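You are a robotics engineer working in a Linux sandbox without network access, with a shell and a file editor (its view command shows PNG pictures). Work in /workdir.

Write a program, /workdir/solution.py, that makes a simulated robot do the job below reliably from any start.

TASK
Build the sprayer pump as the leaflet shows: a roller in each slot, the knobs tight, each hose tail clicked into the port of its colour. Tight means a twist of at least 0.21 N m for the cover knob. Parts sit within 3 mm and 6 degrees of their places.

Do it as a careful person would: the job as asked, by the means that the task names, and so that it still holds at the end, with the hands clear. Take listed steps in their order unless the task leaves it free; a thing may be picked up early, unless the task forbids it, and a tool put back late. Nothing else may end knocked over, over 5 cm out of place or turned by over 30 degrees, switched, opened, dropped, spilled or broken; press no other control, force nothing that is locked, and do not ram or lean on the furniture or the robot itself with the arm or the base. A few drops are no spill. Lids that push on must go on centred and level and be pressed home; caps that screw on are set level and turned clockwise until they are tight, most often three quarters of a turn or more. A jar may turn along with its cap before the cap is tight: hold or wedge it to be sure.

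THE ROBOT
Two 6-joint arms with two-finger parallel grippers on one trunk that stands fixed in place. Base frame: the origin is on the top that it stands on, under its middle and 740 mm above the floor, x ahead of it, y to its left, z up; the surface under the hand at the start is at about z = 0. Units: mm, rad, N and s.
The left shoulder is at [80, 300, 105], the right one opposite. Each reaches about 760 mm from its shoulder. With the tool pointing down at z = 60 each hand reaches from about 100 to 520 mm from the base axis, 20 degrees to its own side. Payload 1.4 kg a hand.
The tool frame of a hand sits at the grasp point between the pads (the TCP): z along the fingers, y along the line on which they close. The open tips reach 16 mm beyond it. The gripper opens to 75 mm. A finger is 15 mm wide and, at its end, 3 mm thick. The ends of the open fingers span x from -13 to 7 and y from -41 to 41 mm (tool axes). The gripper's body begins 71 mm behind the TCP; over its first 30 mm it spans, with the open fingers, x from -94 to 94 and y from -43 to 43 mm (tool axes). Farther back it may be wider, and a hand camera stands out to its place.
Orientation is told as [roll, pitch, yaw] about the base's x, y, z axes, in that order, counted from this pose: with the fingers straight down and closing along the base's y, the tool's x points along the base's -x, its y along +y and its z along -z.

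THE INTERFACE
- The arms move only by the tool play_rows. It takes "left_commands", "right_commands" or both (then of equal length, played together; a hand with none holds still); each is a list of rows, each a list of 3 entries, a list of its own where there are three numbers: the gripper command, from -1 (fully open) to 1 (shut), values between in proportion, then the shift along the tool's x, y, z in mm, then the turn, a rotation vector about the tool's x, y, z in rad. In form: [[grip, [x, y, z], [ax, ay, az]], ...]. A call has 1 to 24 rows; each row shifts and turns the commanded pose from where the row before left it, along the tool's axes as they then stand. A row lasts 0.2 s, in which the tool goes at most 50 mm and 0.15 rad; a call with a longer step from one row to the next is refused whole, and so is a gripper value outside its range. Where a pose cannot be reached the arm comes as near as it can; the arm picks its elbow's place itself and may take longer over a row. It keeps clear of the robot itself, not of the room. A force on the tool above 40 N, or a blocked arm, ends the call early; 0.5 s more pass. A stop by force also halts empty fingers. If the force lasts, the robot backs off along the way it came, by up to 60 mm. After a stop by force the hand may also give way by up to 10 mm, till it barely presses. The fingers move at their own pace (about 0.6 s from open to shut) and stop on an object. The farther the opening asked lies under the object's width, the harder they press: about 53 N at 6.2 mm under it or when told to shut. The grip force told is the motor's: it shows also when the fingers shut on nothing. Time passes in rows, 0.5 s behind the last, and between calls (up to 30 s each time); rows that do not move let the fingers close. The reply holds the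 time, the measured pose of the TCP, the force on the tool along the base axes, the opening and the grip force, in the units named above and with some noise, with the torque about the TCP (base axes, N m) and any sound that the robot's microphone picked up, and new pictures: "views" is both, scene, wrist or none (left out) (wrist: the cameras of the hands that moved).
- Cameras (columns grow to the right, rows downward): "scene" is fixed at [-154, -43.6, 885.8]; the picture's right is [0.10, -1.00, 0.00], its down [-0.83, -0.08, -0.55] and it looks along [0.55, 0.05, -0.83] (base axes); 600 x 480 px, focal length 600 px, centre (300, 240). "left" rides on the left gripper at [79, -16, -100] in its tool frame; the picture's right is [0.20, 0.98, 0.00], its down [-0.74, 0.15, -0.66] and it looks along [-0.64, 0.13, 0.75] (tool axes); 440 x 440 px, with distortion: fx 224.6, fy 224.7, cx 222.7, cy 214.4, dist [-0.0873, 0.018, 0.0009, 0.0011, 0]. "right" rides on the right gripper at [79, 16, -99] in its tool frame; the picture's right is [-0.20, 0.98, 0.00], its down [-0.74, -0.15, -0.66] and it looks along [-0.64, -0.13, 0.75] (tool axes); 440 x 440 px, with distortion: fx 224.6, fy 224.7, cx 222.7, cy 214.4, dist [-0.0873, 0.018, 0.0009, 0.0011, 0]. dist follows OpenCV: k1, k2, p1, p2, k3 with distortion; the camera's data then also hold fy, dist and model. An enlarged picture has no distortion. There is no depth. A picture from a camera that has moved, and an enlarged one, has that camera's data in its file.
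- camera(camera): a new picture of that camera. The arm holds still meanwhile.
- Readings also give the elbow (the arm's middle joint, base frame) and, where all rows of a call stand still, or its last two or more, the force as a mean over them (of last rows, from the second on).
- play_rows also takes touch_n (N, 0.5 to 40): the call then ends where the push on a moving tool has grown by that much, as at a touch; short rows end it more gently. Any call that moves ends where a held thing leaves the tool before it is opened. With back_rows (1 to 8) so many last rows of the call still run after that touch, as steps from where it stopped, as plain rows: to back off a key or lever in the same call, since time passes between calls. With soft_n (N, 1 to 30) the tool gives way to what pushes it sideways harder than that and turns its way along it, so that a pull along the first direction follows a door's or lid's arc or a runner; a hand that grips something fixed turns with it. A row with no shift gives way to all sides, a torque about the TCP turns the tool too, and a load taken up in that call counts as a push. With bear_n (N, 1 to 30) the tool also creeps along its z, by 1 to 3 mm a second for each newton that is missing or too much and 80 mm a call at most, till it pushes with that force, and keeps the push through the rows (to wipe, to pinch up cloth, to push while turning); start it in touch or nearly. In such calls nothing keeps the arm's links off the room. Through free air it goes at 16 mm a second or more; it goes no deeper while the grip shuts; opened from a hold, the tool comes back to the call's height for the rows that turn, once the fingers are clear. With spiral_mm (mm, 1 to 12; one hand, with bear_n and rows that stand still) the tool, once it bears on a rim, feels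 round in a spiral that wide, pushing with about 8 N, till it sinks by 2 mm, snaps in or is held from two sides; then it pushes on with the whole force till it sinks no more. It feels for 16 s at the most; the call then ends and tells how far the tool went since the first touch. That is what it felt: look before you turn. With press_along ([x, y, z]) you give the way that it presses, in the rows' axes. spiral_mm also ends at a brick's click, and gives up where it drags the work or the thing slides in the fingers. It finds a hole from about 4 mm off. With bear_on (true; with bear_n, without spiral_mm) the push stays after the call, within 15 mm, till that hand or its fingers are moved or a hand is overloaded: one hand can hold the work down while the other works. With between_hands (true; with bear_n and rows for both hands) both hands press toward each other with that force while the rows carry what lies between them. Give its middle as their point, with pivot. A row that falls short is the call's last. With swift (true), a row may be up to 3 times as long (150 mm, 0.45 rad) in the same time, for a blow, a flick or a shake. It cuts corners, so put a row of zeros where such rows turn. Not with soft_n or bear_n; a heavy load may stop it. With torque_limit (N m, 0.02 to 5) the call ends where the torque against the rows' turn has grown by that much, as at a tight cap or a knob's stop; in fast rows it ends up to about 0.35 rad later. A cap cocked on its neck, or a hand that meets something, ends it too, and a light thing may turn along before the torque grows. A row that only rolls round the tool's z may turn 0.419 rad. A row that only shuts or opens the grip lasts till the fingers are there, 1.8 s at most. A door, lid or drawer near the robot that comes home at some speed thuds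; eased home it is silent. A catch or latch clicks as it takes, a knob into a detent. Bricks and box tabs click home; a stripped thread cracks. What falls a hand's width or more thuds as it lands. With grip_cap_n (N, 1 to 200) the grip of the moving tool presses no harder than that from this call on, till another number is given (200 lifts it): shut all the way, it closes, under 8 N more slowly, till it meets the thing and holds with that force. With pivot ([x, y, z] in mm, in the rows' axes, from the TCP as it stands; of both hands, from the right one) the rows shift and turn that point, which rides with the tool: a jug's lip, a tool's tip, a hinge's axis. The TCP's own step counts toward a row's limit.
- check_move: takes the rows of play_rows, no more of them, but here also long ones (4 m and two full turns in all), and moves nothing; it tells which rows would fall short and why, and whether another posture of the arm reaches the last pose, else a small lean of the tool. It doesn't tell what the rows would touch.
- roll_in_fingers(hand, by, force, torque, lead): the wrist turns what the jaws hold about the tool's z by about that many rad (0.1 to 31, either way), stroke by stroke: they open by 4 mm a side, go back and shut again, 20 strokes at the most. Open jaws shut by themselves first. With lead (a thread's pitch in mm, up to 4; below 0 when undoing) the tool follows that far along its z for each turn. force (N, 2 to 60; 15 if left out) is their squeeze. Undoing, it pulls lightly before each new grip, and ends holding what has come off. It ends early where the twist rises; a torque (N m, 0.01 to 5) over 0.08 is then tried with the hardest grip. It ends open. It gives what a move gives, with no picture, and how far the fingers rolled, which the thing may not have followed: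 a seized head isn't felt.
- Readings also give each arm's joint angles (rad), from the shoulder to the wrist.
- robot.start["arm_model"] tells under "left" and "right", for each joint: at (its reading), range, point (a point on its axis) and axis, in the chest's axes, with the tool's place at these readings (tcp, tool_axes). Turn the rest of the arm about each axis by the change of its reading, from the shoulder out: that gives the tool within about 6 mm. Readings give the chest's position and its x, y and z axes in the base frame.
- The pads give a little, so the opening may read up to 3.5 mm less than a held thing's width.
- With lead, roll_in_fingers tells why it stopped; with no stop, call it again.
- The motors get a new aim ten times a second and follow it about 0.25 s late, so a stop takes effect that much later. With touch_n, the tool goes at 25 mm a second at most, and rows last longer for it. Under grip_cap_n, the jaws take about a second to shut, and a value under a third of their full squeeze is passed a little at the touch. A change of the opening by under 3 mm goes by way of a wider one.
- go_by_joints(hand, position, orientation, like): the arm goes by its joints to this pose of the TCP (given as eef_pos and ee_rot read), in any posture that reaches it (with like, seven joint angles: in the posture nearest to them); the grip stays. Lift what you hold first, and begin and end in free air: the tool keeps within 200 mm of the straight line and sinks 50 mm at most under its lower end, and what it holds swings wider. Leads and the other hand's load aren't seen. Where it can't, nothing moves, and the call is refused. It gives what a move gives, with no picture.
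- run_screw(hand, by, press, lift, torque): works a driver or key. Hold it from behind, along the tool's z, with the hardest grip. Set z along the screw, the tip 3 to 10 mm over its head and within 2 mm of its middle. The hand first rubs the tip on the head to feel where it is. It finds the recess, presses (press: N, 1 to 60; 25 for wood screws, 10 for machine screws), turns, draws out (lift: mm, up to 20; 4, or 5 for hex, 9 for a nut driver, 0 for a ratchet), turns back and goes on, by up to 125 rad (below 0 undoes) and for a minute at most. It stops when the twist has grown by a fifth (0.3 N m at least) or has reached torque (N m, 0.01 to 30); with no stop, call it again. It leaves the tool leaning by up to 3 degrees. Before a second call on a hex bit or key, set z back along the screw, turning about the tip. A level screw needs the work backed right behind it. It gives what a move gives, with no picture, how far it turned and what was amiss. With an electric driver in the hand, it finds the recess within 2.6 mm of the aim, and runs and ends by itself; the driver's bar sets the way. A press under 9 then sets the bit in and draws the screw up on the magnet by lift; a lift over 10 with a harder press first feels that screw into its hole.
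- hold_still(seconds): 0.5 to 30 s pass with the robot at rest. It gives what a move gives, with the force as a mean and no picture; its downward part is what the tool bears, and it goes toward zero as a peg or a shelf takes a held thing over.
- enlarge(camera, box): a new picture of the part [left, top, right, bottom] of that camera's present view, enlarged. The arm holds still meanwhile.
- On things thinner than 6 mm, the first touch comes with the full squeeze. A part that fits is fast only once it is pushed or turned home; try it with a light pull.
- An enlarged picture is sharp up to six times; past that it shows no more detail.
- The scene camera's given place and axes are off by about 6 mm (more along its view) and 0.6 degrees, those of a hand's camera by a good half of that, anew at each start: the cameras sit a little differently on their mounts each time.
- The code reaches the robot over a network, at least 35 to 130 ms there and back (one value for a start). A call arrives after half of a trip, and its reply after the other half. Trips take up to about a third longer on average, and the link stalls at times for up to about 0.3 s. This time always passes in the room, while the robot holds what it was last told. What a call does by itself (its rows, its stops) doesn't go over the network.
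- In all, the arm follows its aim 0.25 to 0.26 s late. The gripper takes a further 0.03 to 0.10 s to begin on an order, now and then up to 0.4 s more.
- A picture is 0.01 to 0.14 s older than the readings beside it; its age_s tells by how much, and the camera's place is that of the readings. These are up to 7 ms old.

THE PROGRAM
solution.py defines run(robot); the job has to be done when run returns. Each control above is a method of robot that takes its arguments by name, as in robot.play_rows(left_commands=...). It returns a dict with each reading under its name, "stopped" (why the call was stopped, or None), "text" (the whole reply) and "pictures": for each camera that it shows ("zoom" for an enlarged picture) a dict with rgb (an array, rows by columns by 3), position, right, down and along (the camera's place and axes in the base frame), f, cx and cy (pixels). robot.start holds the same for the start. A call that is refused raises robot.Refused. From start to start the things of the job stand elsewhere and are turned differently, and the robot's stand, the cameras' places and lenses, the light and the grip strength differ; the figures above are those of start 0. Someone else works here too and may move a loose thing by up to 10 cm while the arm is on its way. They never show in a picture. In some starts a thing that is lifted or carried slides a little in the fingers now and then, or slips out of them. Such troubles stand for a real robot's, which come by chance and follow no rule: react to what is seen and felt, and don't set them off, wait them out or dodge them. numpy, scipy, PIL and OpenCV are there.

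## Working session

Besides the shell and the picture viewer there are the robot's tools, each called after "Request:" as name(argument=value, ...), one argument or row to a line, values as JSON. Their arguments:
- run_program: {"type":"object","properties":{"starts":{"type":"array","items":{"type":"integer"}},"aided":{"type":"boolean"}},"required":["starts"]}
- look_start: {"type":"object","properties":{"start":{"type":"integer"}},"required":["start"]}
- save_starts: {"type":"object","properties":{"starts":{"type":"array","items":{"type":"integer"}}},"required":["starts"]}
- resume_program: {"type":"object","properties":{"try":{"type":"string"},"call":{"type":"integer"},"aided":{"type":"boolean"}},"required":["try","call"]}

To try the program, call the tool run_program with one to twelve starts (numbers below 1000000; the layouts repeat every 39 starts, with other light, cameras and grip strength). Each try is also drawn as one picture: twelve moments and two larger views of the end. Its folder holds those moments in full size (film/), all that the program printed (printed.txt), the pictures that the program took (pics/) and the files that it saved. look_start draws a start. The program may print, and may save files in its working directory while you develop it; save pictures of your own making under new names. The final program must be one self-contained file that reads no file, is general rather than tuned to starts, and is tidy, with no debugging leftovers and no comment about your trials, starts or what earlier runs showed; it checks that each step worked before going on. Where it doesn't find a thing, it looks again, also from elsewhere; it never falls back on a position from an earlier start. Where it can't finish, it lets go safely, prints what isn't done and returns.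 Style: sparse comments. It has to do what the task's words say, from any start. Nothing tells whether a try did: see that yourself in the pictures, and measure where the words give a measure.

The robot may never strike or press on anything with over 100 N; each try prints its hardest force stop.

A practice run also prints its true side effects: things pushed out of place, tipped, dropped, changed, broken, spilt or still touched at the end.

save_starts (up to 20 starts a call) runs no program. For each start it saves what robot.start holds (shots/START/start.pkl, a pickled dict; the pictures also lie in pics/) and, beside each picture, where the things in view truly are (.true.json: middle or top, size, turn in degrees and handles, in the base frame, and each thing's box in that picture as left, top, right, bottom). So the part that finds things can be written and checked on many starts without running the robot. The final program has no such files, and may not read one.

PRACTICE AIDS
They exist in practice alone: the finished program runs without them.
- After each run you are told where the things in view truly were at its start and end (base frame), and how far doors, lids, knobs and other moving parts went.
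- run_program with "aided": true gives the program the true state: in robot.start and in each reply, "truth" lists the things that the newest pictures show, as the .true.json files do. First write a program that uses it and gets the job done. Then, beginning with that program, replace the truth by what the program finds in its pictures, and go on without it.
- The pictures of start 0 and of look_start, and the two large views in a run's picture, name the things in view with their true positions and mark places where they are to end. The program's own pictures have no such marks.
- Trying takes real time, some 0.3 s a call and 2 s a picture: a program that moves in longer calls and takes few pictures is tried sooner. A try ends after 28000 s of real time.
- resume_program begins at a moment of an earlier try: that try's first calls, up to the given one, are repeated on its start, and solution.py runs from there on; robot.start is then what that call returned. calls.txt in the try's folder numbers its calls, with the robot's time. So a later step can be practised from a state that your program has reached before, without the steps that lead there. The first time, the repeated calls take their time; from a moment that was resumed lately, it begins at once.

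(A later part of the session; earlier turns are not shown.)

View /workdir/tmp/k_all.png

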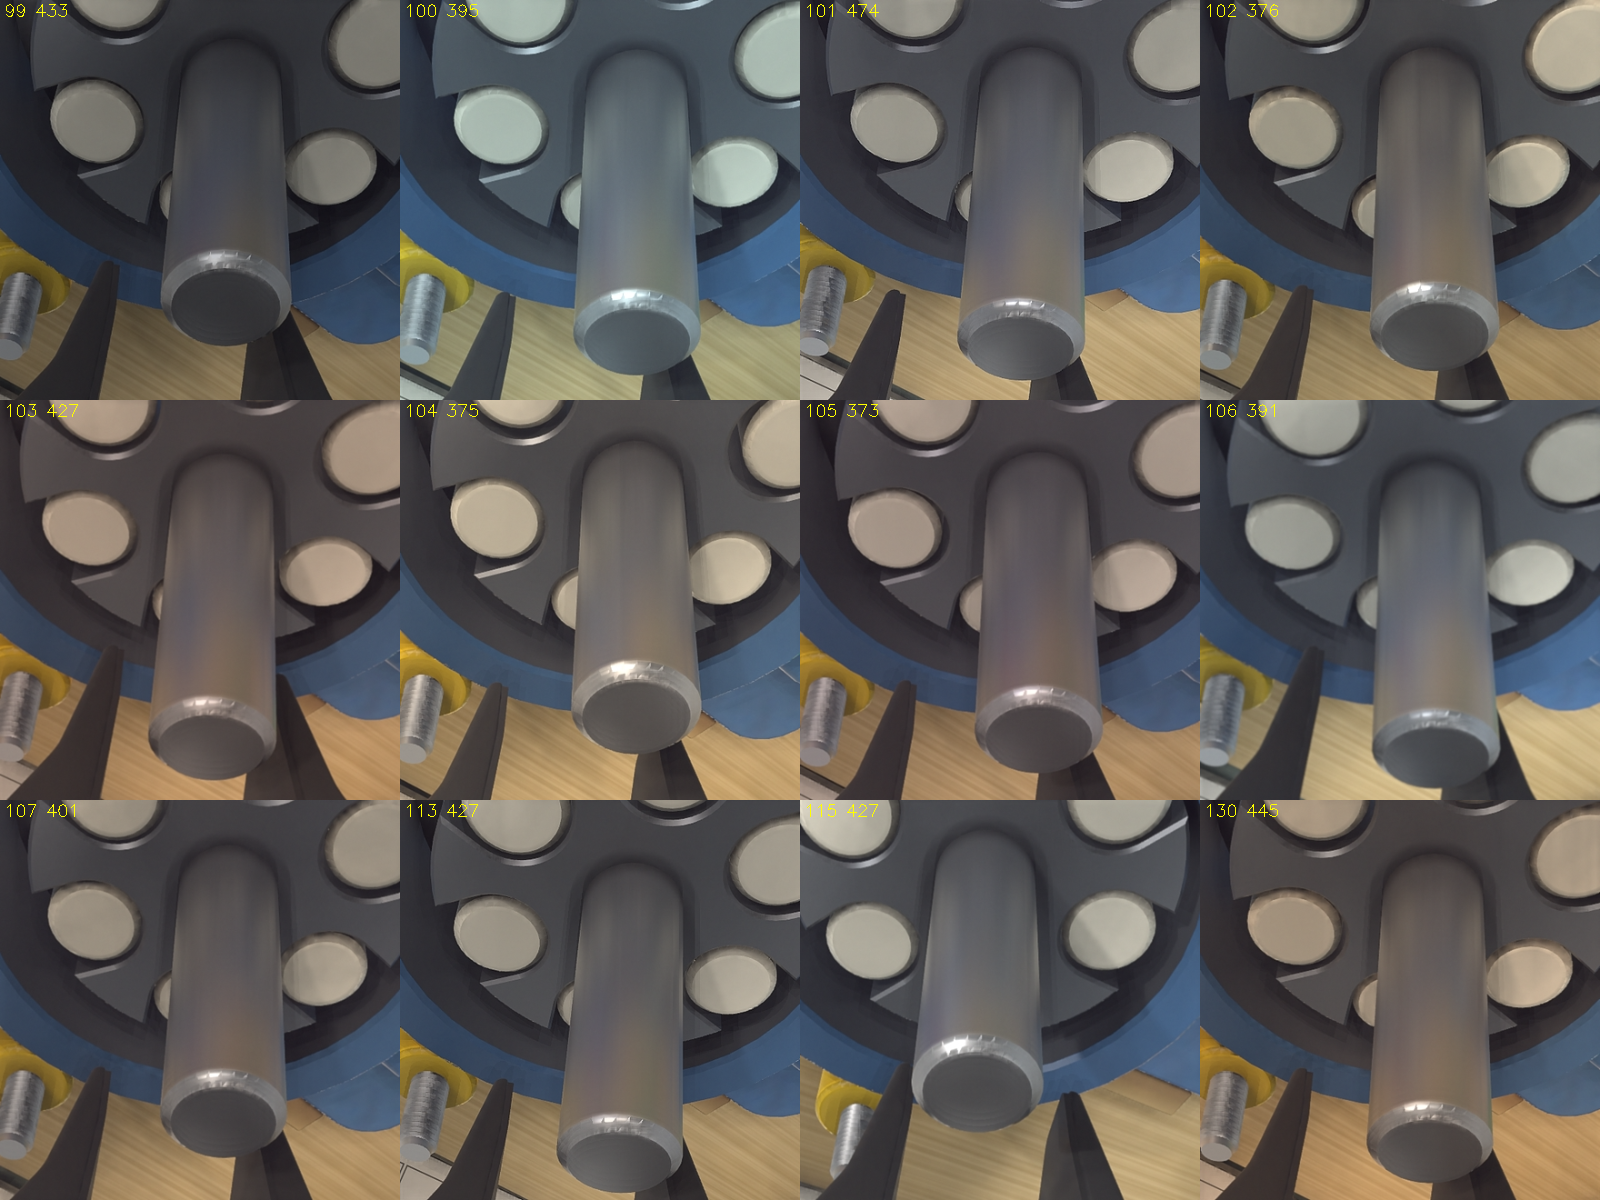

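View /workdir/tmp/k_six_a.png

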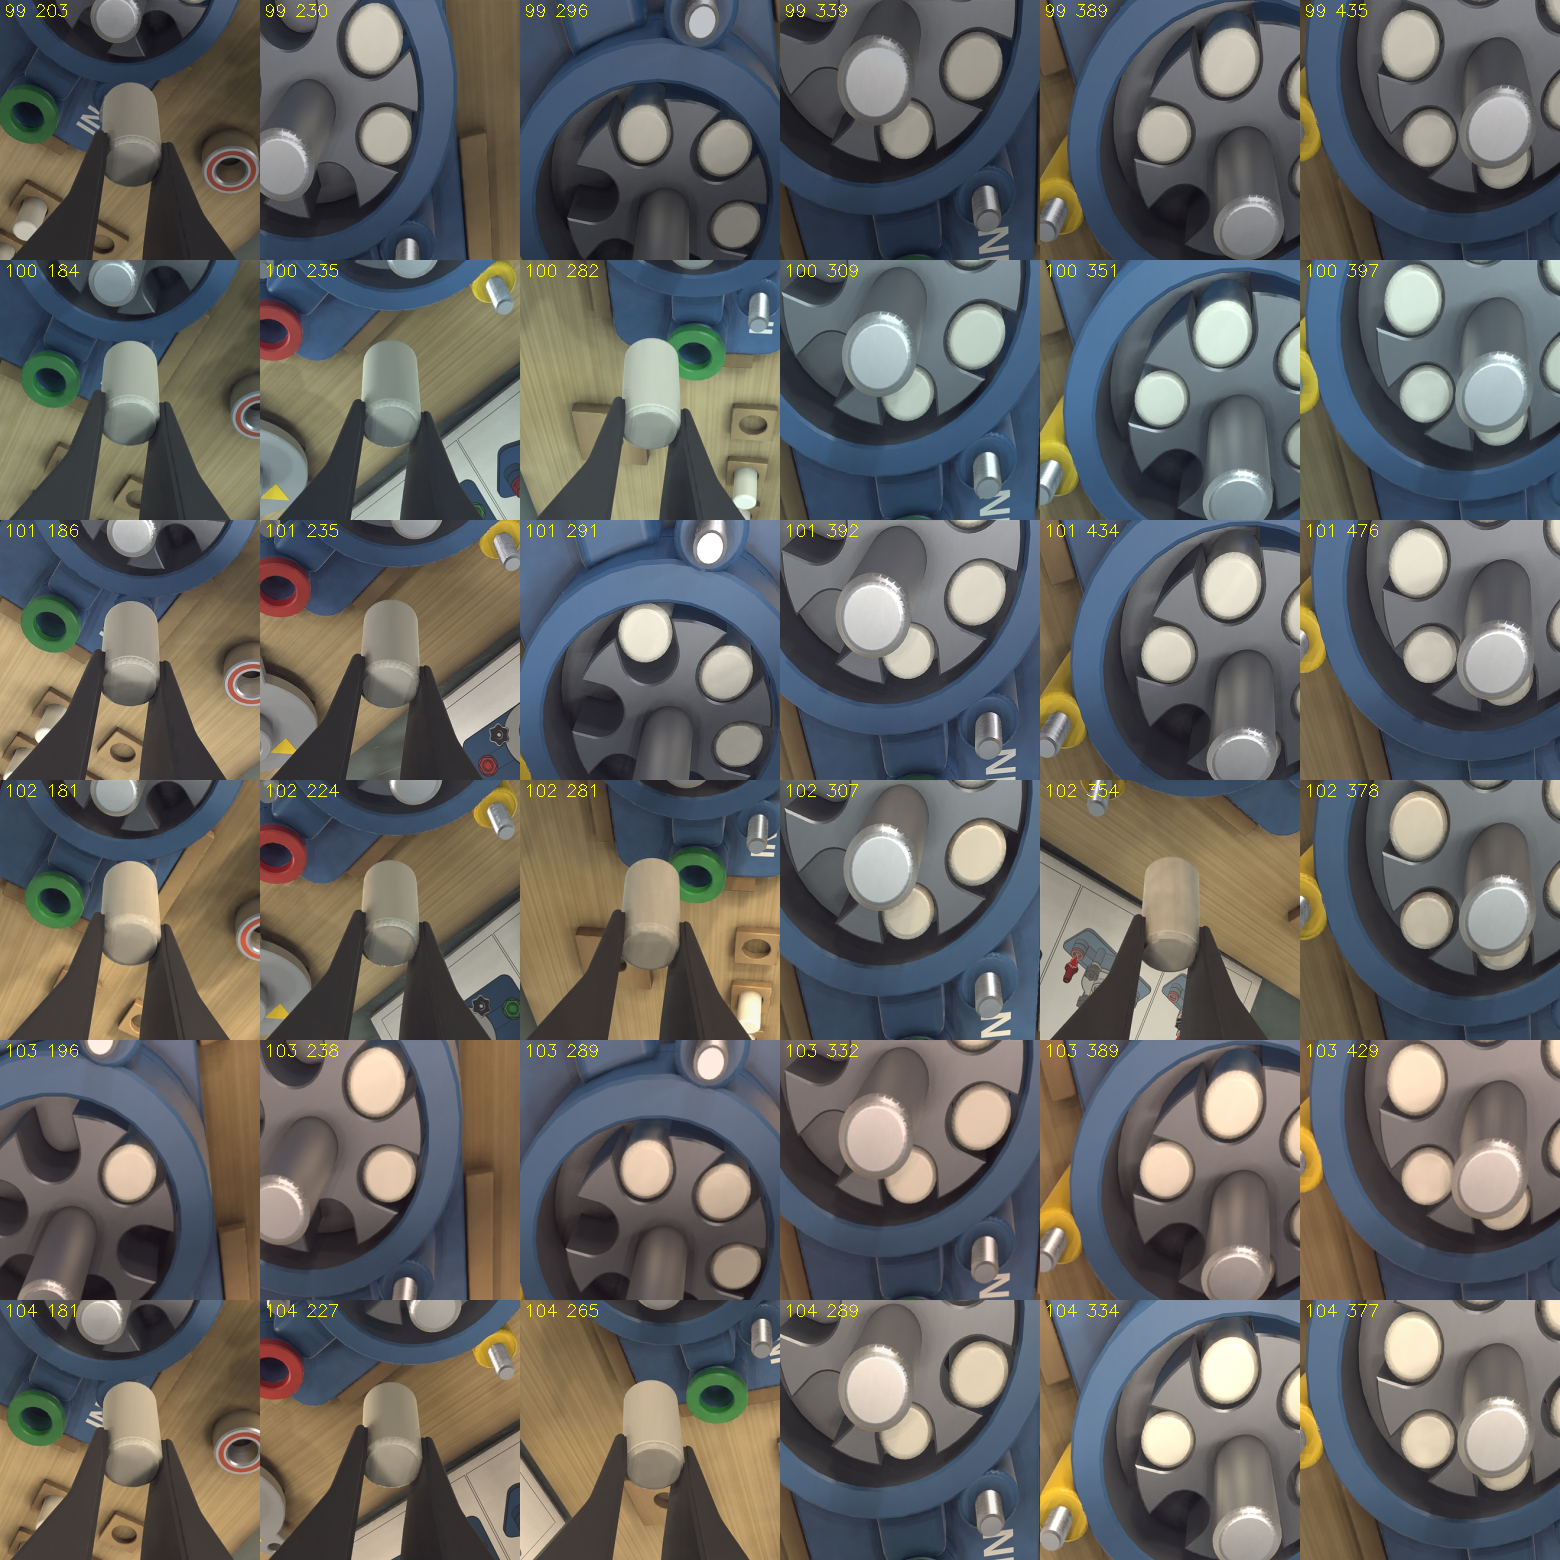

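View /workdir/tmp/k_six_b.png

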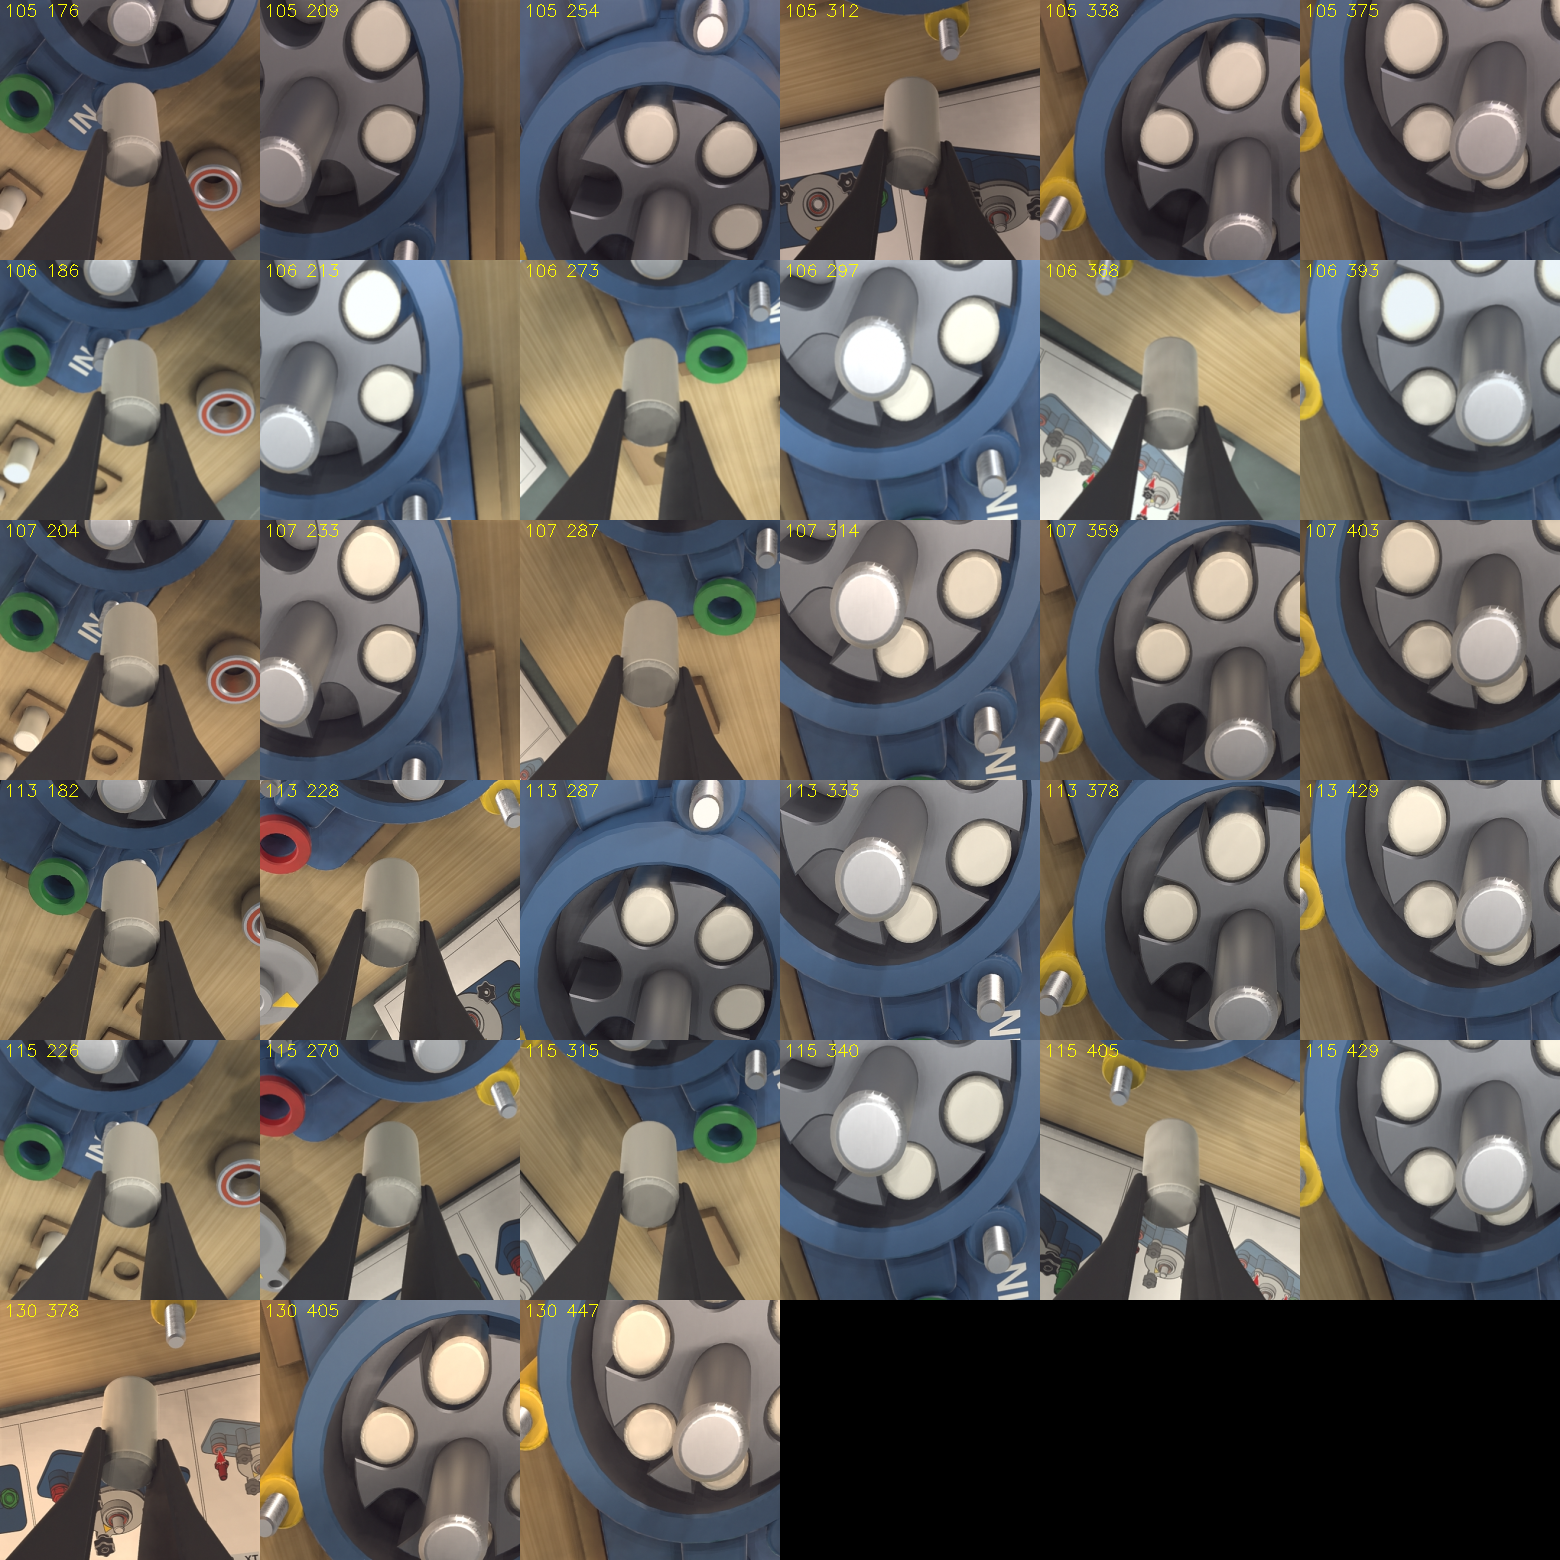

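```bash
cd /workdir && for d in runs/056_start*; do echo "== $d $(cmp -s $d/solution.py solution.py && echo same-program)"; cat $d/printed.txt; done
```

```text
== runs/056_start100 same-program
bearing: it slipped out of the fingers
bearing: it is no longer where it was
The pump is built.
== runs/056_start101 same-program
The pump is built.
== runs/056_start102 same-program
The pump is built.
== runs/056_start103 same-program
The pump is built.
== runs/056_start104 same-program
The pump is built.
== runs/056_start105 same-program
The pump is built.
== runs/056_start106 same-program
The pump is built.
== runs/056_start107 same-program
The pump is built.
== runs/056_start113 same-program
The pump is built.
== runs/056_start115 same-program
looking round: the pump housing was not found
cover: it slipped out of the fingers
red hose tail: it has slid in the fingers
The pump is built.
== runs/056_start130 same-program
The pump is built.
== runs/056_start99 same-program
The pump is built.
```

```bash
cd /workdir && python3 - <<'E'
import cv2,numpy as np
T=[]
for n in (291,318,350,434):
    im=cv2.resize(cv2.imread(f'runs/056_start101/pics/{n}_zoom.png'),(380,380),interpolation=cv2.INTER_AREA); cv2.putText(im,str(n),(4,16),0,.55,(0,255,255),1); T.append(im)
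cv2.imwrite('tmp/k_101.png',np.hstack(T))
E
```

```text
(no output)
```

View /workdir/tmp/k_101.png

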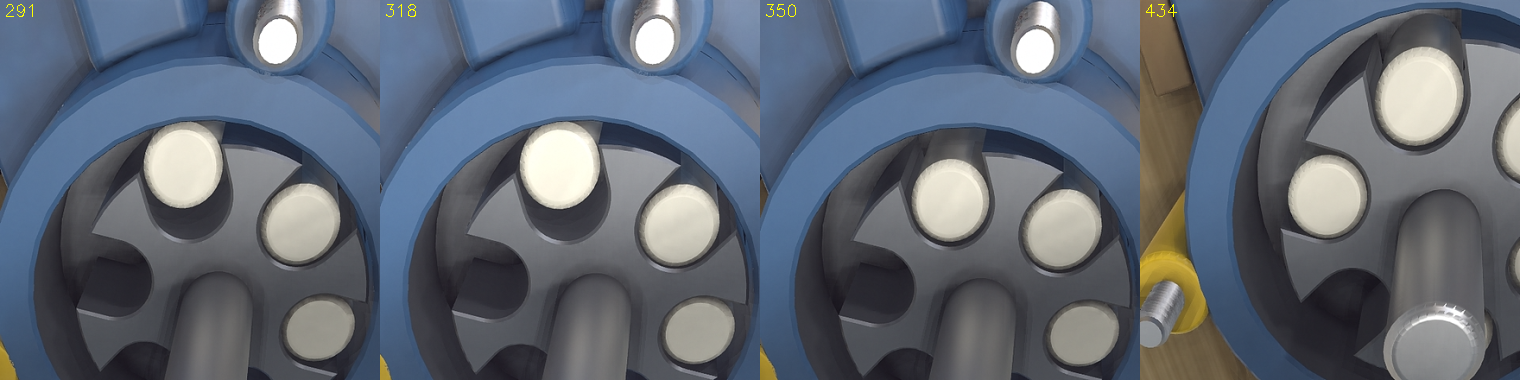

